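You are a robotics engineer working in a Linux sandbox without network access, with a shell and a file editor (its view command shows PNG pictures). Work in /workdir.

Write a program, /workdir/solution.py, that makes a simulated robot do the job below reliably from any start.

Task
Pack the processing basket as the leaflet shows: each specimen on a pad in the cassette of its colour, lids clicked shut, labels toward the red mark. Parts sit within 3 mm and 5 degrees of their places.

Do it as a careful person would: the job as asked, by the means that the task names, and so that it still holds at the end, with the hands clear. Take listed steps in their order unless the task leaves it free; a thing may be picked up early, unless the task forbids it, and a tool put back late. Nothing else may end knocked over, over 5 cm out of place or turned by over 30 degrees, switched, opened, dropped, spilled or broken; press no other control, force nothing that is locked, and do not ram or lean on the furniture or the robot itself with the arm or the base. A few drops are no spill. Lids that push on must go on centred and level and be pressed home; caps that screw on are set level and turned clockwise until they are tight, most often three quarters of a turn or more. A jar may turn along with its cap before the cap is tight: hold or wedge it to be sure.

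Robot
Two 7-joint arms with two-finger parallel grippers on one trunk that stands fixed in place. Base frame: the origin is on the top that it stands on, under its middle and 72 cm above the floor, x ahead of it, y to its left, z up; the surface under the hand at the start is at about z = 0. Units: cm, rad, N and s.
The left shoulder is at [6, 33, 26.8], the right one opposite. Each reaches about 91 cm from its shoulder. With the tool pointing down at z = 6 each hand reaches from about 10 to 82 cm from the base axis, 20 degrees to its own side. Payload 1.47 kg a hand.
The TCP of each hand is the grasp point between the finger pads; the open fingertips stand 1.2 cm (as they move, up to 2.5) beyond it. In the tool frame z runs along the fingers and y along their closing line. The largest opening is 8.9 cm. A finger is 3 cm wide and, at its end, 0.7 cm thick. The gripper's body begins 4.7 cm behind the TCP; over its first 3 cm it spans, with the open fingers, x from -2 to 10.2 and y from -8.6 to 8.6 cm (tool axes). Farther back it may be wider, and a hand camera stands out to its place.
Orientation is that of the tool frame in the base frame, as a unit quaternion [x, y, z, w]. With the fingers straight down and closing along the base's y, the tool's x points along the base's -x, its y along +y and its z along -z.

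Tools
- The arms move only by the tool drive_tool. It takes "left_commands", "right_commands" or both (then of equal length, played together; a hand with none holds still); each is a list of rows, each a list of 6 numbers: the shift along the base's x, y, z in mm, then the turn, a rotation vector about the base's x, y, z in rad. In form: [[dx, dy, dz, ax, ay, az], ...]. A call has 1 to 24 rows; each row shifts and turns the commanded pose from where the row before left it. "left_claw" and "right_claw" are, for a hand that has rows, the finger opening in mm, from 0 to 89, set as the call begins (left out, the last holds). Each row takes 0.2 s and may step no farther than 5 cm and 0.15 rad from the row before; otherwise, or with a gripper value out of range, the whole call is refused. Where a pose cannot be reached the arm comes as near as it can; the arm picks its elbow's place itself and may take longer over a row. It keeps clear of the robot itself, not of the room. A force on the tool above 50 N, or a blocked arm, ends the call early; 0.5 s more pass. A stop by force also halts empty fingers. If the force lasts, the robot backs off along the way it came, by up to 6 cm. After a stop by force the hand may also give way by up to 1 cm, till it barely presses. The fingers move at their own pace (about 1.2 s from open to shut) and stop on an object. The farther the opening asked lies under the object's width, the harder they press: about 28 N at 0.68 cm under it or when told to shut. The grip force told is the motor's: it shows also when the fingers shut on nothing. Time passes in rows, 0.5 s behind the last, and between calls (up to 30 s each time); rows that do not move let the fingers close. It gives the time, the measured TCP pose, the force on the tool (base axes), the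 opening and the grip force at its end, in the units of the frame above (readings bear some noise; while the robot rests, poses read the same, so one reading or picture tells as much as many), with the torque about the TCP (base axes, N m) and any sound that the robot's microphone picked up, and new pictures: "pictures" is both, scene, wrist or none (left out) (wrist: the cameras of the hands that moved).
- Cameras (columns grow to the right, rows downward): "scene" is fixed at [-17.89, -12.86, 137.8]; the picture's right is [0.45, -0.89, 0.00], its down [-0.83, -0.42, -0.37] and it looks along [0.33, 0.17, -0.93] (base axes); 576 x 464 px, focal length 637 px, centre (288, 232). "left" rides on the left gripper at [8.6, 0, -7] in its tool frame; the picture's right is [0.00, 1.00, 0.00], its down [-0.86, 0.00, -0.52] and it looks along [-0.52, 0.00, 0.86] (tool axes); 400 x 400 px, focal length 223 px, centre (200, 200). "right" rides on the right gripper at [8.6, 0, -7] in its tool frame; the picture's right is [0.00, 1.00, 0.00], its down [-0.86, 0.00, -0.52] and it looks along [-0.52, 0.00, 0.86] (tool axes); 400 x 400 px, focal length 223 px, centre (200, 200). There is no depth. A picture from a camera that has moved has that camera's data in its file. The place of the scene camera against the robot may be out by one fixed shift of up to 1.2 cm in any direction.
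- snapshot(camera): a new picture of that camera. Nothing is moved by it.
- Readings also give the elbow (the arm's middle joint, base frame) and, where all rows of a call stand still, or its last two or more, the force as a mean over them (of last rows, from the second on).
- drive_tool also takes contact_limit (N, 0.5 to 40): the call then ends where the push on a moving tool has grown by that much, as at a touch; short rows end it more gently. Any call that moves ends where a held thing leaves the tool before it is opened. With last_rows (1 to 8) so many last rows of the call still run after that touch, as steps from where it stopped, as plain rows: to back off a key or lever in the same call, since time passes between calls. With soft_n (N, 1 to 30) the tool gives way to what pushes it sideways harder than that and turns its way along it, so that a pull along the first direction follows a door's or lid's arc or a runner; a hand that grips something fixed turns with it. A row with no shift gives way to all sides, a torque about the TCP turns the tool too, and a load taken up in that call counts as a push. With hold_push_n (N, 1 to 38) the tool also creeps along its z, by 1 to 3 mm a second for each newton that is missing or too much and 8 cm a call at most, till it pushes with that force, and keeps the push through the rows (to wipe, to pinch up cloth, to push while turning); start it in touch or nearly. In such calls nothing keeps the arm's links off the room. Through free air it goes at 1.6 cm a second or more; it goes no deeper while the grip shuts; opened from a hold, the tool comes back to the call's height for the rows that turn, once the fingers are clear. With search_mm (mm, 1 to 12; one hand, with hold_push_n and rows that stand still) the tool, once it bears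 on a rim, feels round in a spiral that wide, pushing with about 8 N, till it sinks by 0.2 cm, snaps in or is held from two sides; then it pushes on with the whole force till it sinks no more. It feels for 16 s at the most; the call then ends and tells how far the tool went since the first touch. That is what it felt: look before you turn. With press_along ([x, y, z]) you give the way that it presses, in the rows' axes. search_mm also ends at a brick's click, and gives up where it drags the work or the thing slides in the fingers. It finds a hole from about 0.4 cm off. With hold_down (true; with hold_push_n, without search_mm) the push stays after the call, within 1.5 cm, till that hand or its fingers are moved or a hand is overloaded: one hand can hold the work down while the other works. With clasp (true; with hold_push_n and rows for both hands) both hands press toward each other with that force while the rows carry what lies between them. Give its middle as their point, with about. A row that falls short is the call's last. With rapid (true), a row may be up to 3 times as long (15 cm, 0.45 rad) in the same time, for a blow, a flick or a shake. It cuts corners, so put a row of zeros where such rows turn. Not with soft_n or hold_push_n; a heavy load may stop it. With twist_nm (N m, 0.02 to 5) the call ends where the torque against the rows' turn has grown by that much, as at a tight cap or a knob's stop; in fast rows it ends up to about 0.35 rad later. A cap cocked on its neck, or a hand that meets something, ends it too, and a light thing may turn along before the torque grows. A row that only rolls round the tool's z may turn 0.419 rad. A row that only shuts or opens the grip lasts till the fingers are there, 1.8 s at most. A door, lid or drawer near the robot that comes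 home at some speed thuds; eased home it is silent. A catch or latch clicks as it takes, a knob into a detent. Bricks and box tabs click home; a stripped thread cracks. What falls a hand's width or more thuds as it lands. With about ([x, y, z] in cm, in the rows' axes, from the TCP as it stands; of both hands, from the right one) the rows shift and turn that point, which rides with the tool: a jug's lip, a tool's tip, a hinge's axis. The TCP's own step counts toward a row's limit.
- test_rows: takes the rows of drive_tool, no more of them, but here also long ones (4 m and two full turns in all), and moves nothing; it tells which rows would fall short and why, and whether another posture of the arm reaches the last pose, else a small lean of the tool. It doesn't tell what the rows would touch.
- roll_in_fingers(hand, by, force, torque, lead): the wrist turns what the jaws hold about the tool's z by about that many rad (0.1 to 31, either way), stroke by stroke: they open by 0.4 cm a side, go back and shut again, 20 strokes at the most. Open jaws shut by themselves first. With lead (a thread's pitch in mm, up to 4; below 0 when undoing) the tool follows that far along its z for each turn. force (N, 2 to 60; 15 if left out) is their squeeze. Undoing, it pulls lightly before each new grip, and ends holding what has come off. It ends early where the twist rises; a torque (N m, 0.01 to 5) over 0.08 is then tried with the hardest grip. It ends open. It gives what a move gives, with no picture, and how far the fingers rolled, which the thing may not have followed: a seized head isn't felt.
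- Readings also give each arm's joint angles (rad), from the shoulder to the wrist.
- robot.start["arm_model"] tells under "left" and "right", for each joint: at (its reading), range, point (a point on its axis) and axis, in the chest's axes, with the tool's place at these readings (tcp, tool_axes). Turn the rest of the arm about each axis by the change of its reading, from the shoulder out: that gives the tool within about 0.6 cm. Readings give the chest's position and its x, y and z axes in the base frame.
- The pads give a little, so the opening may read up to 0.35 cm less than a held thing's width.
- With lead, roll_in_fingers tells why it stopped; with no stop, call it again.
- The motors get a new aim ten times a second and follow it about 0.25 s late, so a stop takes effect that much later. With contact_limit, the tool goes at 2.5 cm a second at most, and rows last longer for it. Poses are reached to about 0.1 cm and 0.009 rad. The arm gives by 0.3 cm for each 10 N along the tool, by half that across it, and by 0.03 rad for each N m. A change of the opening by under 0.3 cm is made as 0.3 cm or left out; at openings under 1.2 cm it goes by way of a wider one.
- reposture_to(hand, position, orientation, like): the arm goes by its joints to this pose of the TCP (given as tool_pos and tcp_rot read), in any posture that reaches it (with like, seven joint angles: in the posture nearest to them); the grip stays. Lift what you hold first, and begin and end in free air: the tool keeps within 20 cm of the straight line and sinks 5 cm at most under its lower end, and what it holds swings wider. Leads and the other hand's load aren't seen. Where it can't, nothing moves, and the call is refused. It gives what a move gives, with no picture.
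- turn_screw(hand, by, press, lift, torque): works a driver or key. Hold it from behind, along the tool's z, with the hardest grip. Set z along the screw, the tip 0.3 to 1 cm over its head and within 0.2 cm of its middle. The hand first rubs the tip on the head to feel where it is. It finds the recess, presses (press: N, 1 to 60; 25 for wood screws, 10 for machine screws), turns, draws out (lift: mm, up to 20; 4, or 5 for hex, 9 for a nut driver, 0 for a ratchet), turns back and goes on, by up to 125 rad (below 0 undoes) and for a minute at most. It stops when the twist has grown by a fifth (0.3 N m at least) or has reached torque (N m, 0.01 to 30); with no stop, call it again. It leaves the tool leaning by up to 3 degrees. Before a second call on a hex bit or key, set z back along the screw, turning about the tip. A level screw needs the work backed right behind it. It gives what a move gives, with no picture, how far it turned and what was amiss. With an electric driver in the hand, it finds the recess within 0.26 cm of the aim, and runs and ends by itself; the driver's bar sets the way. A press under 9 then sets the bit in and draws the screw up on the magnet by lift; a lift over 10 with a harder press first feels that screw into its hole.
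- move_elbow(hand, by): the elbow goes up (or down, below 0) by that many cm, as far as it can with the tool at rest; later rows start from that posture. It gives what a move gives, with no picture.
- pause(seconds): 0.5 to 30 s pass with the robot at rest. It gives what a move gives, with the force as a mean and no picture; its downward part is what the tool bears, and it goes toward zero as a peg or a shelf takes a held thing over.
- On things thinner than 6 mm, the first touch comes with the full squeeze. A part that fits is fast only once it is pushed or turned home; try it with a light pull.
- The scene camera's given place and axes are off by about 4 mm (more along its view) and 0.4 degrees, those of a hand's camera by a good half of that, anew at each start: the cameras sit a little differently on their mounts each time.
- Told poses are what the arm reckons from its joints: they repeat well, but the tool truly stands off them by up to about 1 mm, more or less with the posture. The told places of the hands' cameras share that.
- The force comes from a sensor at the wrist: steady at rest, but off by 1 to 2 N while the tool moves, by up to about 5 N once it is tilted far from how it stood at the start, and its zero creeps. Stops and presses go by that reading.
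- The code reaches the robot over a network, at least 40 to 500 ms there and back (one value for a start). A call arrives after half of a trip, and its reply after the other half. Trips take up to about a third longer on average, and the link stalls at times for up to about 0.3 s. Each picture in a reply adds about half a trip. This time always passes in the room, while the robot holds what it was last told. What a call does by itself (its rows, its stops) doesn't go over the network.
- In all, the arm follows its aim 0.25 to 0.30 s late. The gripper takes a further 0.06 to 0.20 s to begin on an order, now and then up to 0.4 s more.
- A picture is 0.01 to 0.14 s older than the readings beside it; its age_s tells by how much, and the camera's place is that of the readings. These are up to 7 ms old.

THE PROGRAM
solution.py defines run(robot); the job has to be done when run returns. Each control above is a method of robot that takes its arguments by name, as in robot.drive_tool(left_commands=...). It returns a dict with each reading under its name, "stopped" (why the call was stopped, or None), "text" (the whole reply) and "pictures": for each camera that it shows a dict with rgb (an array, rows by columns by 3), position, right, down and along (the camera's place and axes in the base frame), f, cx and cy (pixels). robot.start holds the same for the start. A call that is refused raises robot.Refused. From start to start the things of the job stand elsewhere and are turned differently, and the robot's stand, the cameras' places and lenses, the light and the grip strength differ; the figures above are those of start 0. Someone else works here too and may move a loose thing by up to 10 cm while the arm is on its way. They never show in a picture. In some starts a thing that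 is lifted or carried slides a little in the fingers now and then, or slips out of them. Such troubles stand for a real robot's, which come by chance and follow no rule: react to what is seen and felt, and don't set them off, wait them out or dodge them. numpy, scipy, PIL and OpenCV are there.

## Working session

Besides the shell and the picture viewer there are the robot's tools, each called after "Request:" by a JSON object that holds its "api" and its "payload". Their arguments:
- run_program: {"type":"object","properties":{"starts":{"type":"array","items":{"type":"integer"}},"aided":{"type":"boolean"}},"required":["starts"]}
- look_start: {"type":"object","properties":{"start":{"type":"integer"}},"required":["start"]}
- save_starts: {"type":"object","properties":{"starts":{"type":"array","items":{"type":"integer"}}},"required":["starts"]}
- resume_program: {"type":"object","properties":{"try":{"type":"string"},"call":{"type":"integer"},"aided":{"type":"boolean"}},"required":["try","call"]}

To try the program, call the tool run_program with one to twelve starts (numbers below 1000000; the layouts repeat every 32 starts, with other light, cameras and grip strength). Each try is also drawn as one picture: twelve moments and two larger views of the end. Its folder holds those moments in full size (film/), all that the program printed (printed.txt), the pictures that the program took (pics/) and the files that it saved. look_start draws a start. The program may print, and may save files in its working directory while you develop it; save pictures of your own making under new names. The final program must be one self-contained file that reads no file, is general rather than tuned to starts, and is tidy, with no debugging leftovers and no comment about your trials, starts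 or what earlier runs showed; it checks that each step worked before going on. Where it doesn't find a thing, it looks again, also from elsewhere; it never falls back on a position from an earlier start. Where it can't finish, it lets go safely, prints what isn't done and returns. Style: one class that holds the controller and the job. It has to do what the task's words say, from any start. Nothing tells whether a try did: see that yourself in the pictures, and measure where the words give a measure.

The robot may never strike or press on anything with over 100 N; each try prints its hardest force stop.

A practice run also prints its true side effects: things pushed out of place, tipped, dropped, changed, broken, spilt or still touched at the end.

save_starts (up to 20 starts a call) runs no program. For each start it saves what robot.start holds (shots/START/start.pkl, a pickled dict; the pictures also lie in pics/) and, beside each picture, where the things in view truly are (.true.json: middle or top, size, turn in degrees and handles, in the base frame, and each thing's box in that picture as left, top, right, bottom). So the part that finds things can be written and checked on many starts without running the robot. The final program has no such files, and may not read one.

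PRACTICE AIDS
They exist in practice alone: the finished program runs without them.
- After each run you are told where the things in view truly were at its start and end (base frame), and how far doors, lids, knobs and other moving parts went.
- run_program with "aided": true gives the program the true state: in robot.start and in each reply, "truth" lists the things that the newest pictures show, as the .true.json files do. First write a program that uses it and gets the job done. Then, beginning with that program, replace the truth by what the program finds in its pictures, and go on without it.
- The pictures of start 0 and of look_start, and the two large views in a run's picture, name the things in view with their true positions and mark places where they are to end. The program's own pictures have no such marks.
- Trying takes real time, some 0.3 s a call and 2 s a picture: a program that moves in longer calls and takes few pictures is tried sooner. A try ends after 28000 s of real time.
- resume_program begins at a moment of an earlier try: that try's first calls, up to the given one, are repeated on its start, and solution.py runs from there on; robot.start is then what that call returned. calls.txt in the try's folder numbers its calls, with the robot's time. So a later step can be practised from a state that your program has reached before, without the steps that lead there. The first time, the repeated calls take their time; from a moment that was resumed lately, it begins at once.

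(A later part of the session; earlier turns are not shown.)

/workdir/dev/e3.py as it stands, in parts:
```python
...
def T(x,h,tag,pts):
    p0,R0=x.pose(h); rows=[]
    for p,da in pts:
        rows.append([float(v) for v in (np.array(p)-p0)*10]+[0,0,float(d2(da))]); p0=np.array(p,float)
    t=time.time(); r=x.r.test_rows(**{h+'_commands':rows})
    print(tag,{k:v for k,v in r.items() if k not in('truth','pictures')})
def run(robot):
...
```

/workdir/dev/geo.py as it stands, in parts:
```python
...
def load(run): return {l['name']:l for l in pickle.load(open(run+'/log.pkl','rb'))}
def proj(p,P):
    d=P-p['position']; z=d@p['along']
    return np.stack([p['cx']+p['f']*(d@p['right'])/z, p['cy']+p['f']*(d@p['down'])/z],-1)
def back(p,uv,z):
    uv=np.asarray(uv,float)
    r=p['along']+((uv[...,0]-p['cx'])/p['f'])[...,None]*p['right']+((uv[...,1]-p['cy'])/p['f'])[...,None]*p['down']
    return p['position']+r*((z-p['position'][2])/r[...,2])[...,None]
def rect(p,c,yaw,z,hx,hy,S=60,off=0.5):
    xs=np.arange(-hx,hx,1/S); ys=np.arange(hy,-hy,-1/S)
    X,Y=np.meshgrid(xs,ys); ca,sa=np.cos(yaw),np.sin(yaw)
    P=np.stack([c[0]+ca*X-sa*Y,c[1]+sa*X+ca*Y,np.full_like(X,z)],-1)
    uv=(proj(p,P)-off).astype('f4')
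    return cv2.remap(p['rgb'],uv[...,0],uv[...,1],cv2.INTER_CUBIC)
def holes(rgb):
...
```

View /workdir/pics/m1.png

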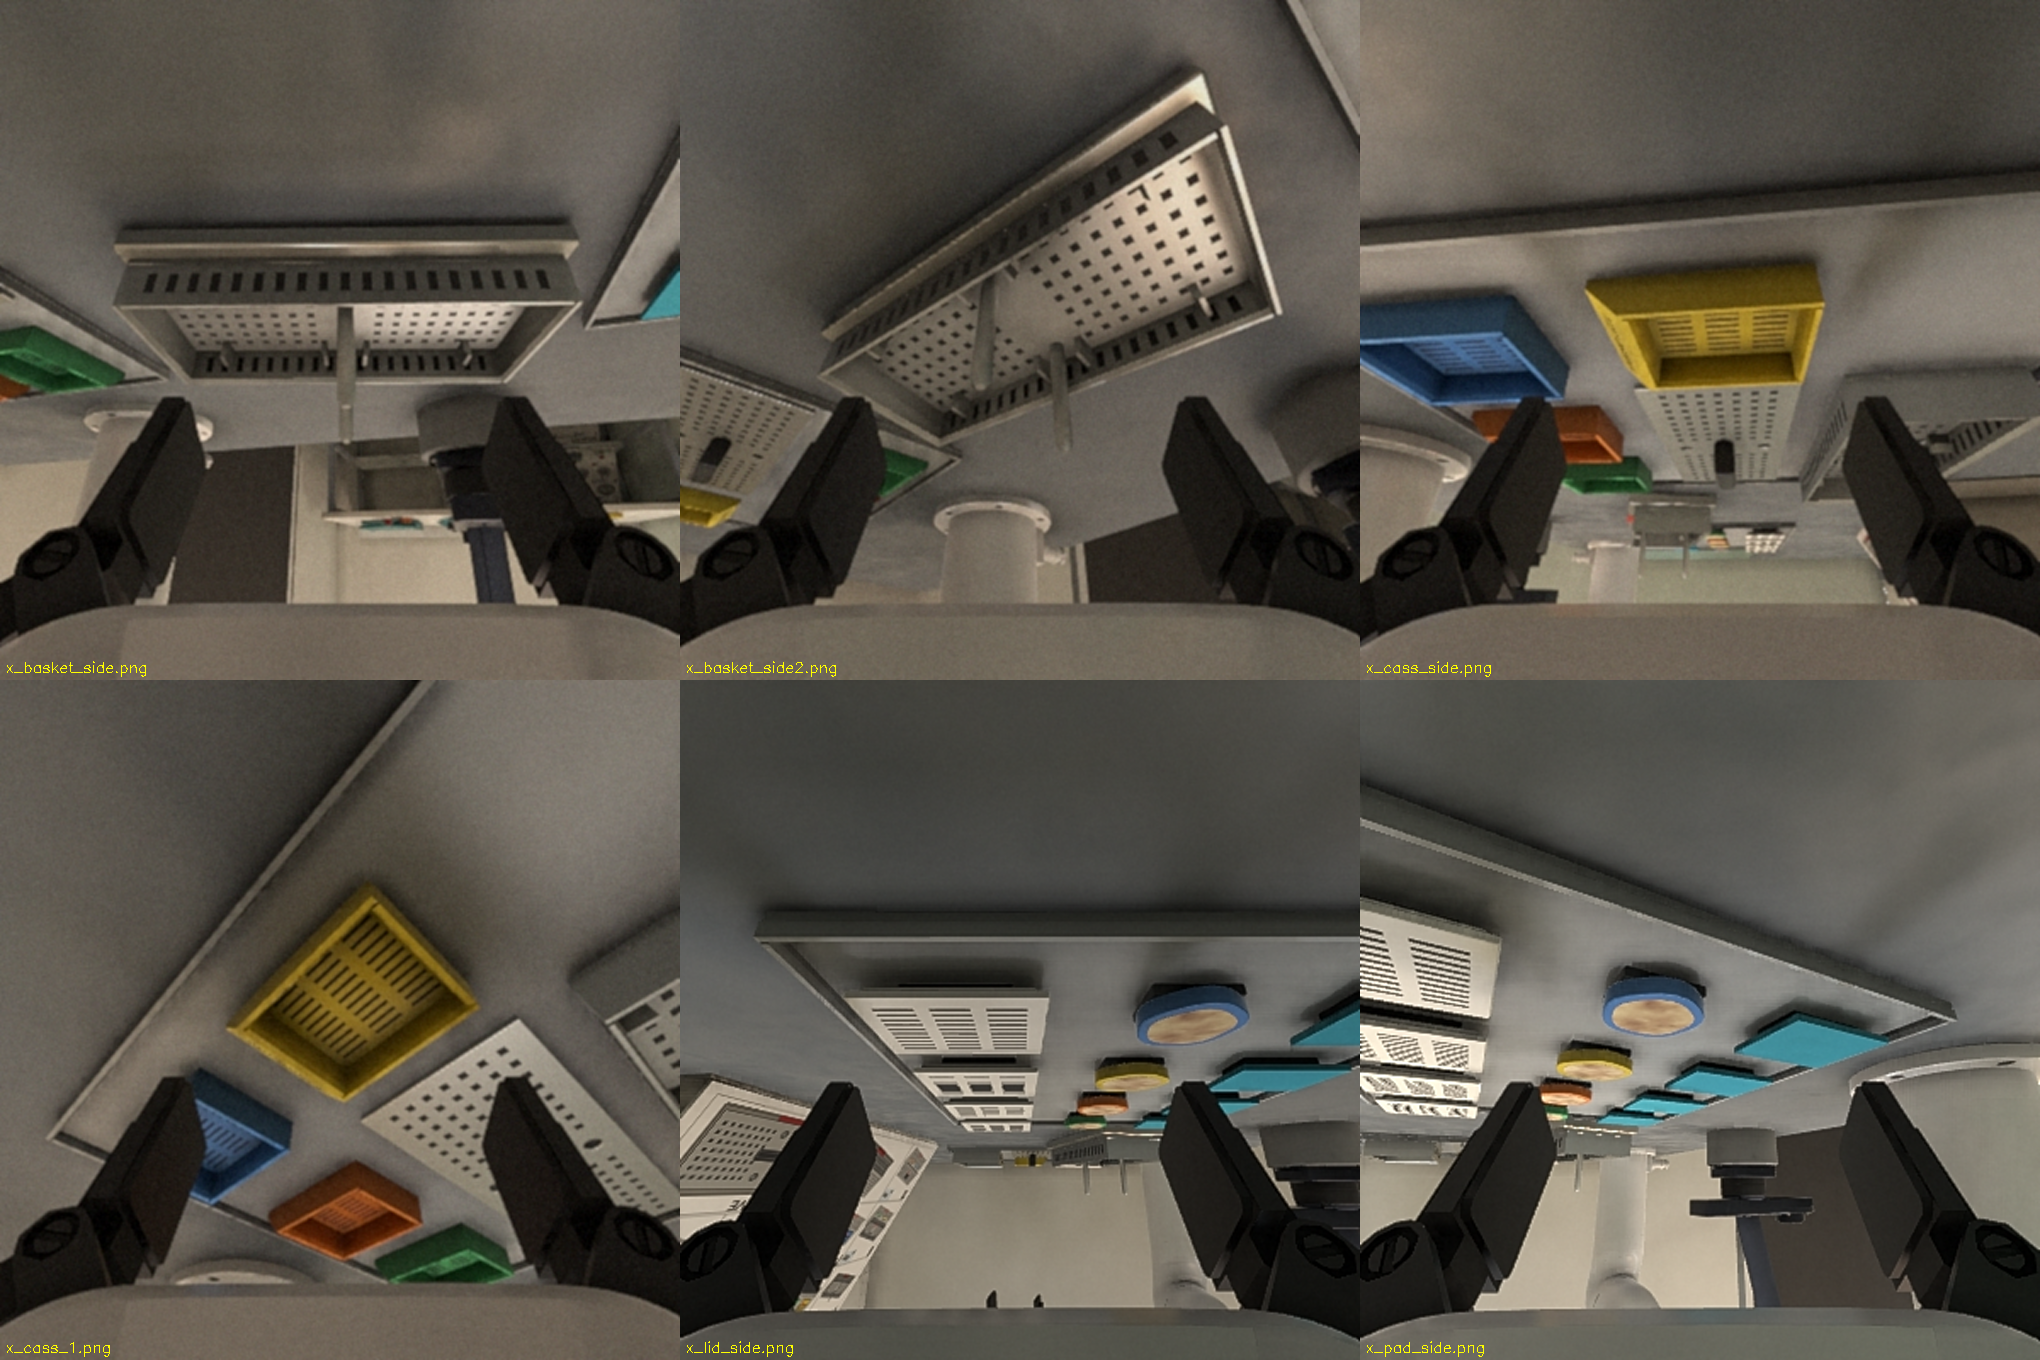

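```bash
cd /workdir; cat >> dev/geo.py <<'EOF'
def corr(p,c):
    A=np.stack([p['right'],p['down'],p['along']],1)
    U,_,V=np.linalg.svd(A);A=U@V
    B=A@Rot.from_rotvec(c[3:6]).as_matrix()
    q=dict(p); q.update(position=p['position']+A@c[:3],right=B[:,0],down=B[:,1],along=B[:,2])
    return q
def grid_calib(L,objs,zfix={}):
    obs=[]
    for k,(o,(pose,z,names)) in enumerate(objs.items()):
      for n in names:
        p=L[n]['pic']
        H=holes(cv2.GaussianBlur(p['rgb'],(0,0),0.5)); P=back(p,H[:,:2],z)[:,:2]-pose[:2]
        a=np.radians(pose[2]); Q=P@np.array([[np.cos(a),-np.sin(a)],[np.sin(a),np.cos(a)]])
        m=(abs(Q[:,0])<8.9)&(abs(Q[:,1])<3.3)&(abs(Q[:,0])>1.4)
        Q=Q[m];H=H[m]
        for it in range(4):
            i=np.round((abs(Q[:,0])-1.8)/0.95); j=np.round(Q[:,1]/0.95)
            M=np.stack([np.sign(Q[:,0])*(1.8+0.95*i),0.95*j],1); sh=np.median(Q-M,0); Q=Q-sh
        Hm,inl=cv2.findHomography(M,H[:,:2],cv2.RANSAC,0.4); inl=inl[:,0]>0
        obs.append((k,n,M[inl],H[inl,:2]))
    def res(v):
        c=v[:6]; r=[]
        for k,n,M,uv in obs:
            x,y,a,z=v[6+4*k:10+4*k]; mx,my=M.T
            P=np.stack([x+np.cos(a)*mx-np.sin(a)*my,y+np.sin(a)*mx+np.cos(a)*my,z+0*mx],1)
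            r.append((proj(corr(L[n]['pic'],c),P)-uv).ravel())
        r.append(c[:3]/0.25*.5); r.append(c[3:6]/0.005*.5)
        r.append([(v[9+4*k]-z)*100 for k,z in zfix.items()])
        return np.concatenate(r)
    v0=np.r_[np.zeros(6),np.concatenate([[p[0],p[1],np.radians(p[2]),z] for p,z,_ in objs.values()])]
    s=least_squares(res,v0,loss='soft_l1',f_scale=0.3)
    o=s.x[6:].reshape(-1,4).copy(); o[:,2]*=180/np.pi; print(s.x[:6]); print(o)
    k=0
    for ob in obs:
        r=s.fun[k:k+2*len(ob[2])].reshape(-1,2); k+=2*len(ob[2]); print(ob[1],len(r),r.mean(0),r.std(0))
    return s.x[:6],o
EOF
cat > /tmp/a.py <<'EOF'
import sys; sys.path.insert(0,'dev')
from geo import *
np.set_printoptions(precision=3,suppress=True,linewidth=160)
L=load('runs/008_start7')
objs={'cover':([32.4,33.2,-90],0.7,['cover_side','cass_1','cass_2','cass_3']),'tier':([42.7,33.2,-90],0.7,['tier_4']),'basket':([23.6,6.6,-105],1.7,['basket_0','basket_1','basket_2','basket_3','basket_side','basket_side2'])}
c,o=grid_calib(L,objs)
c,o=grid_calib(L,{'basket':([23.6,6.6,-105],1.7,['basket_0','basket_1','basket_2','basket_3'])})
EOF
python3 /tmp/a.py
```

```text
[-0.029  0.39  -0.249  0.007 -0.002 -0.001]
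[[  32.42    33.166  -89.642    0.668]
 [  42.701   33.163  -89.503    0.752]
 [  23.611    6.508 -104.317    1.751]]
cover_side 67 [-0.63  -0.351] [0.187 0.161]
cass_1 35 [-0.199  0.146] [0.139 0.108]
cass_2 47 [-0.026  0.039] [0.225 0.146]
cass_3 51 [ 1.326 -0.021] [0.168 0.188]
tier_4 89 [-0.001  0.006] [0.088 0.095]
basket_0 102 [-0.192  0.114] [0.098 0.102]
basket_1 98 [ 0.219 -0.082] [0.098 0.078]
basket_2 104 [0.299 0.346] [0.139 0.076]
basket_3 96 [ 0.046 -0.287] [0.065 0.086]
basket_side 0 [nan nan] [nan nan]
basket_side2 62 [-0.689  0.039] [0.165 0.112]
[-0.127  0.319  0.009  0.007  0.003 -0.025]
[[  23.617    6.517 -102.865    1.482]]
basket_0 102 [-0.184  0.108] [0.099 0.139]
basket_1 98 [ 0.083 -0.063] [0.09  0.078]
basket_2 104 [0.152 0.275] [0.131 0.058]
basket_3 96 [-0.046 -0.401] [0.082 0.064]/workdir/dev/geo.py:64: RuntimeWarning: Mean of empty slice.
  r=s.fun[k:k+2*len(ob[2])].reshape(-1,2); k+=2*len(ob[2]); print(ob[1],len(r),r.mean(0),r.std(0))
numpy/_core/_methods.py:136: RuntimeWarning: invalid value encountered in divide
  ret = um.true_divide(
numpy/_core/_methods.py:222: RuntimeWarning: Degrees of freedom <= 0 for slice
  ret = _var(a, axis=axis, dtype=dtype, out=out, ddof=ddof,
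numpy/_core/_methods.py:180: RuntimeWarning: invalid value encountered in divide
  arrmean = um.true_divide(arrmean, div, out=arrmean,
numpy/_core/_methods.py:211: RuntimeWarning: invalid value encountered in divide
  ret = um.true_divide(
```

```bash
cd /workdir; cat >> dev/geo.py <<'EOF'
def ruled(p,c,yaw,z,hx,hy,S=100,gain=1.3,tag=''):
    im=cv2.convertScaleAbs(rect(p,c,yaw,z,hx,hy,S)[...,::-1],alpha=gain)
    for k in range(-int(hx*2),int(hx*2)+1):
        u=int(round((hx+k/2)*S)); cv2.line(im,(u,0),(u,14 if k%2==0 else 7),(255,0,255),1)
        if k%2==0: cv2.putText(im,str(k//2),(u+2,26),0,0.45,(255,0,255),1)
    for k in range(-int(hy*2),int(hy*2)+1):
        v=int(round((hy-k/2)*S)); cv2.line(im,(0,v),(14 if k%2==0 else 7,v),(255,0,255),1)
        if k%2==0: cv2.putText(im,str(k//2),(16,v+4),0,0.45,(255,0,255),1)
    cv2.putText(im,f'{tag} z={z}',(40,im.shape[0]-8),0,0.6,(0,255,255),1)
    return im
def pnp(p,pose,z):
    H=holes(p['rgb']); P=back(p,H[:,:2],z)[:,:2]-pose[:2]
    a=np.radians(pose[2]); Q=P@np.array([[np.cos(a),-np.sin(a)],[np.sin(a),np.cos(a)]])
    m=(abs(Q[:,0])<8.9)&(abs(Q[:,1])<3.3)&(abs(Q[:,0])>1.4); Q=Q[m];H=H[m]
    for it in range(4):
        i=np.round((abs(Q[:,0])-1.8)/0.95); j=np.round(Q[:,1]/0.95)
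        M=np.stack([np.sign(Q[:,0])*(1.8+0.95*i),0.95*j],1); sh=np.median(Q-M,0); Q=Q-sh
    W=np.stack([pose[0]+np.cos(a)*M[:,0]-np.sin(a)*M[:,1],pose[1]+np.sin(a)*M[:,0]+np.cos(a)*M[:,1],z+0*M[:,0]],1)
    s=least_squares(lambda c:np.r_[(proj(corr(p,c),W)-H[:,:2]).ravel(),c[3:]/.005*.3],np.zeros(6),loss='cauchy',f_scale=0.2)
    return corr(p,s.x)
EOF
cat > /tmp/a.py <<'EOF'
import sys; sys.path.insert(0,'dev')
from geo import *
L=load('runs/004_start0')
c=np.array([0.25,0.079,-0.238+.15,-0.001,0,0.002])
p=pnp(corr(L['yellow_a']['pic'],c),np.array([32.86,38.16,-91]),0.7)
cc=(32.86+.1,38.16+14.5); a=np.radians(-91)
ims=[ruled(p,cc,a,z,3.2,4.3,tag='yellow') for z in (2.1,0.6)]
p=corr(L['lid_a']['pic'],np.zeros(6))
ims.append(ruled(p,(36.7,-12.1),a,1.7,3.2,4.3,tag='lid'))
cv2.imwrite('pics/m1.png',np.hstack(ims))
p=pnp(corr(L['tier_a']['pic'],c),np.array([43.17,37.98,-91]),0.7)
p2=pnp(corr(L['tier_a']['pic'],c),np.array([32.86,38.16,-91]),0.7)
ims=[ruled(p,(43.17,37.98),a,z,10,4.6,90,tag='tier') for z in (0.7,3.0)]
cv2.imwrite('pics/m2.png',np.vstack(ims))
EOF
python3 /tmp/a.py
```

```text
(no output)
```

View /workdir/pics/m1.png

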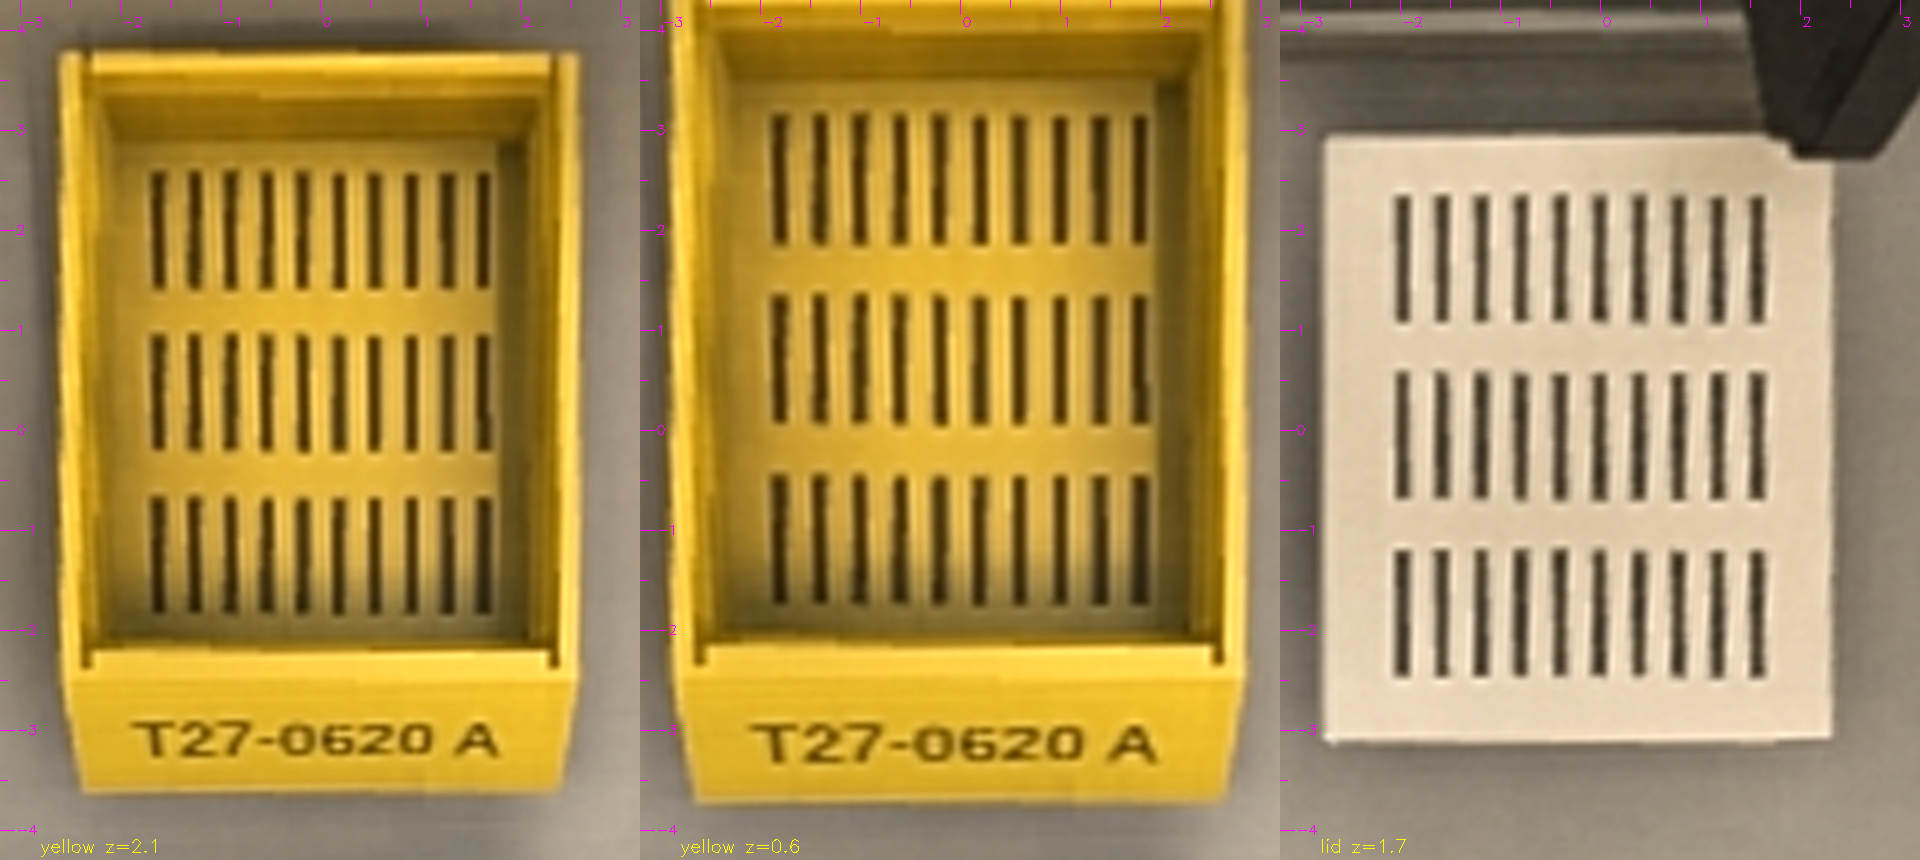

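View /workdir/pics/m2.png

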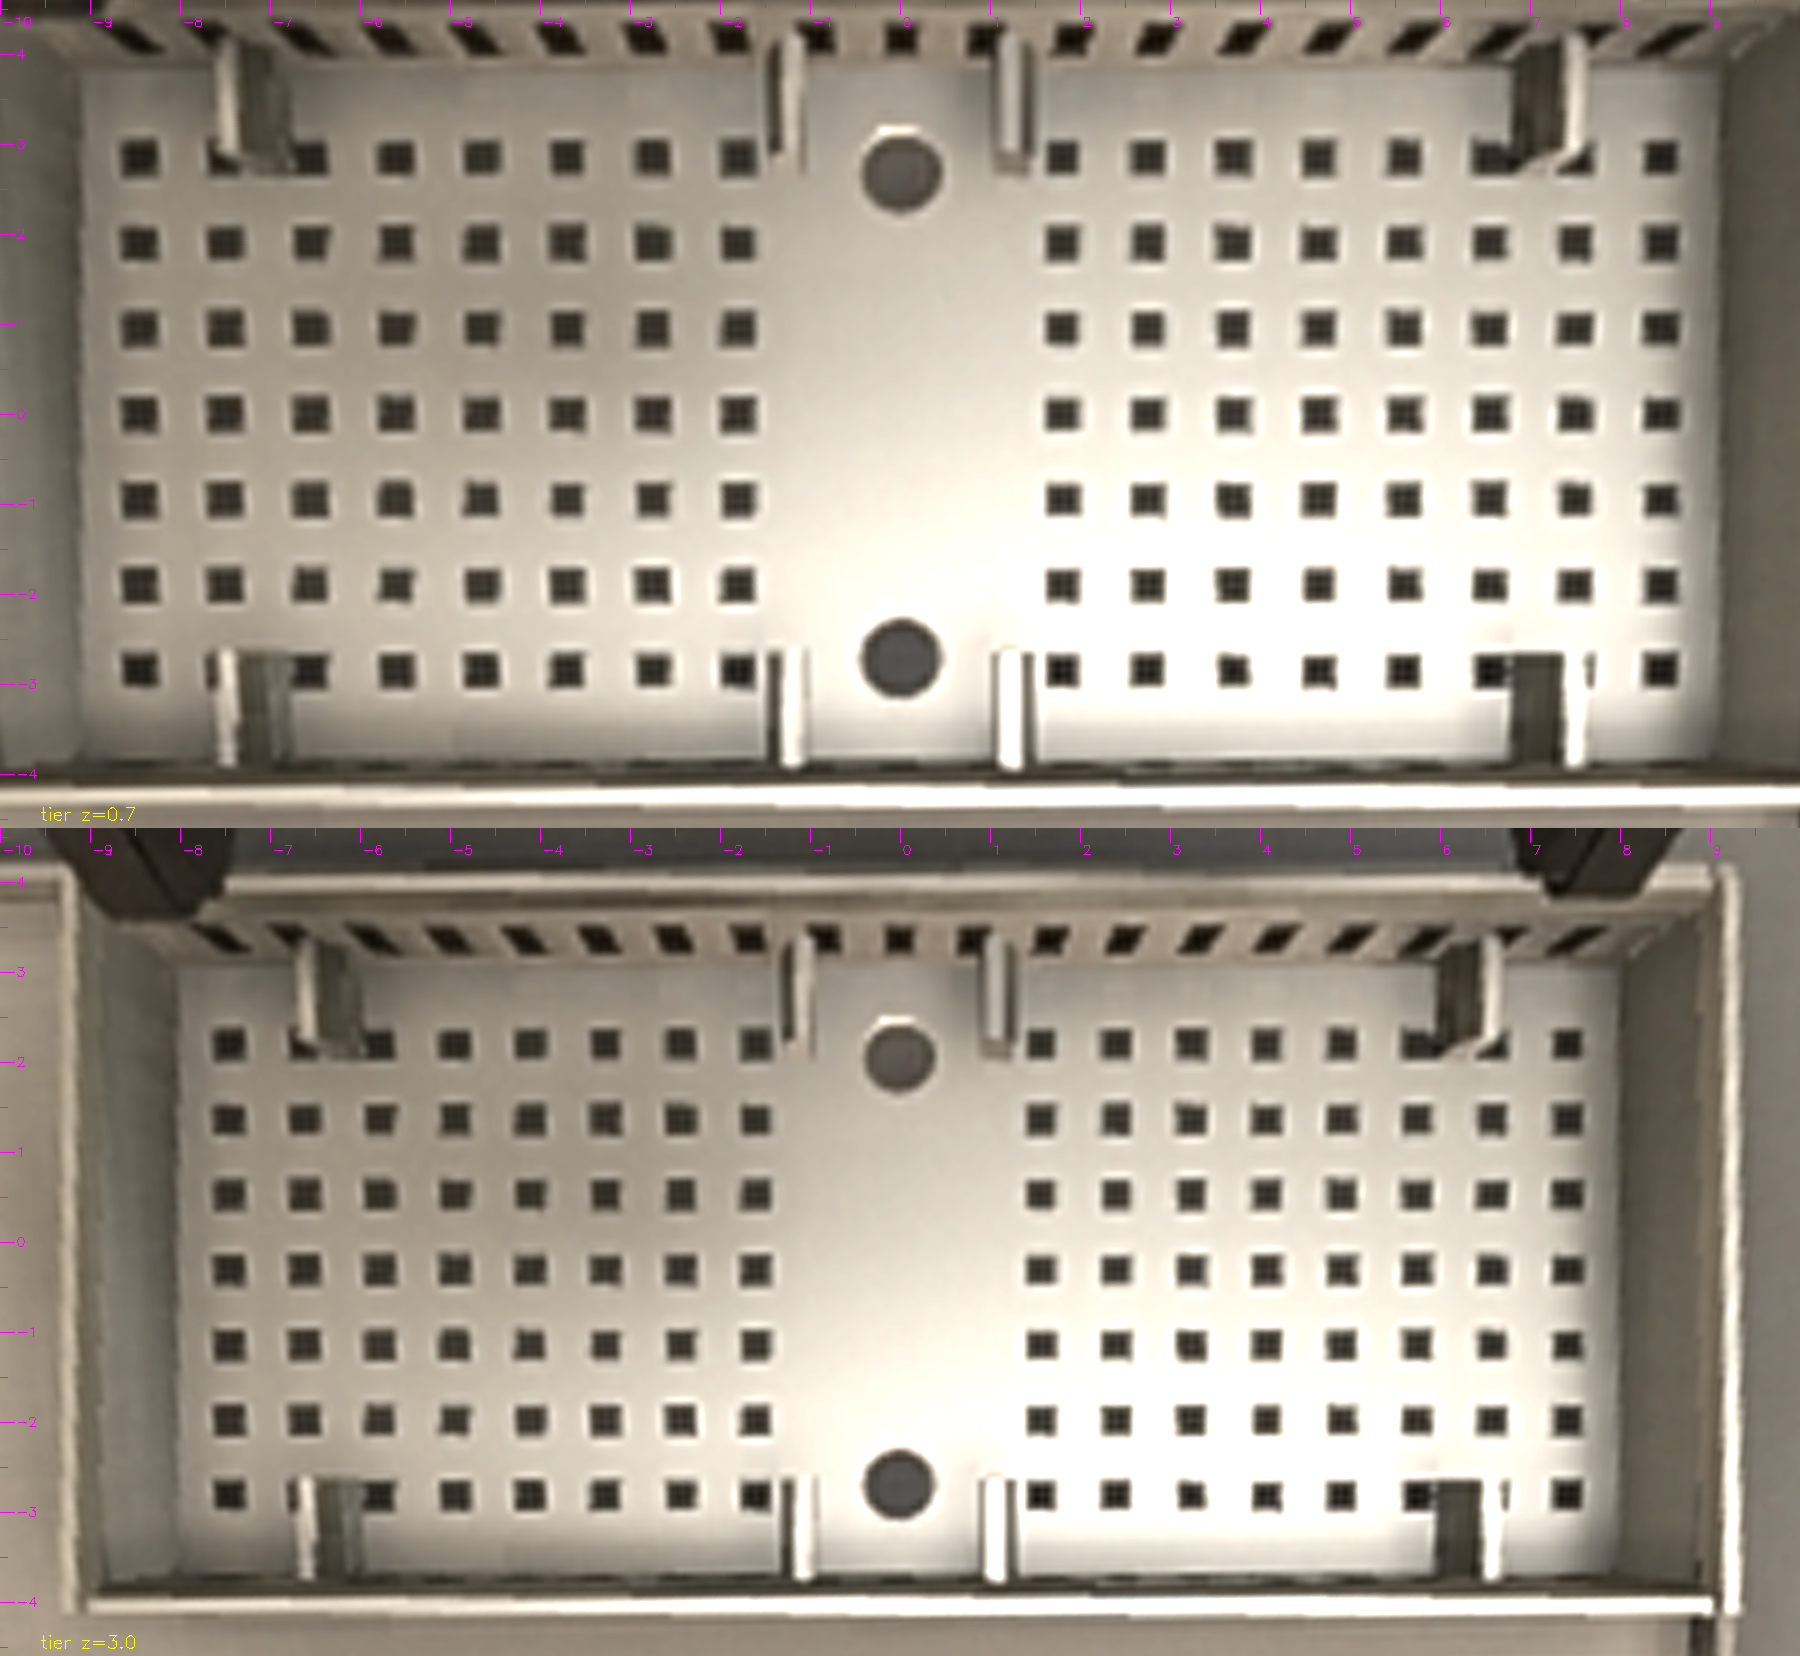

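```bash
cd /workdir; cat > /tmp/a.py <<'EOF'
import sys,json; sys.path.insert(0,'dev')
from geo import *
np.set_printoptions(precision=2,suppress=True,linewidth=160)
tiles=[]; stats={}
for i in range(32):
    d=pickle.load(open(f'shots/{i}/start.pkl','rb')); T={}
    for c in ('scene','left','right'):
        for t in json.load(open(f'shots/{i}/pics/000_{c}.true.json'))['things']: T[(t['name'],tuple(t['centre']))]=t
    cov=[t for t in T.values() if t['name']=='basket cover'][0]
    a=np.radians(cov['yaw']); ex=np.array([np.cos(a),np.sin(a),0]); ey=np.array([-np.sin(a),np.cos(a),0])
    o=np.array(cov['centre'][:2]+[0])+ey*21; up=ey*0.6+[0,0,0.8]
    U,V=np.meshgrid(np.arange(-2,32,1/7),np.arange(30,6,-1/7)); P=o+U[...,None]*ex+V[...,None]*up
    p=d['pictures']['scene']; uv=proj(p,P).astype('f4'); im=cv2.remap(p['rgb'],uv[...,0],uv[...,1],cv2.INTER_CUBIC)
    cv2.putText(im,str(i),(2,14),0,0.5,(255,0,255),1); tiles.append(im)
    for c,p in d['pictures'].items():
        im=p['rgb'].astype('f4'); s=im.sum(2,keepdims=True)+1
        ok=(s[...,0]>120)&(im.max(2)<245); wb=np.median((im/s)[ok],0)*3
        hsv=cv2.cvtColor((im/wb/255).astype('f4'),cv2.COLOR_RGB2HSV)
        for t in json.load(open(f'shots/{i}/pics/000_{c}.true.json'))['things']:
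            if t['name'] in('large cassette','biopsy pad','inked specimen'):
                u,v=proj(p,np.array(t['centre'])).astype(int)
                if 4<u<im.shape[1]-4 and 4<v<im.shape[0]-4:
                    m=np.median((im/wb/255)[v-2:v+3,u-2:u+3].reshape(-1,3),0); h=cv2.cvtColor(m[None,None].astype('f4'),cv2.COLOR_RGB2HSV)[0,0]
                    if h[1]>.2:
                        k=t['name'][:5]+(str(np.digitize(h[0],[35,90,180])) if 'cass' in t['name'] else '')
                        stats.setdefault(k,[]).append(h)
for k,v in sorted(stats.items()): print(k,len(v),np.percentile(v,[1,10,50,90,99],axis=0).T.ravel())
cv2.imwrite('pics/m1.png',np.vstack([np.hstack(tiles[r*8:r*8+8]) for r in range(4)])[...,::-1])
EOF
python3 /tmp/a.py
```

```text
biops 147 [189.15 189.84 191.08 192.79 193.86   0.58   0.58   0.61   0.62   0.66   0.35   0.47   0.58   0.71   0.75]
inked 223 [20.81 26.78 31.07 34.55 97.94  0.21  0.26  0.35  0.4   0.56  0.22  0.51  0.64  0.79  0.9 ]
large0 34 [20.42 21.94 23.7  25.3  26.59  0.63  0.67  0.73  0.77  0.85  0.32  0.39  0.51  0.68  0.7 ]
large1 34 [45.7  46.49 47.66 49.34 50.65  0.63  0.65  0.7   0.77  0.85  0.24  0.34  0.49  0.65  0.75]
large2 37 [127.05 134.64 136.78 139.8  141.51   0.38   0.39   0.44   0.48   0.55   0.2    0.32   0.43   0.53   0.62]
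large3 31 [211.49 211.97 214.3  215.48 216.63   0.45   0.53   0.58   0.62   0.71   0.23   0.25   0.38   0.48   0.54]
```

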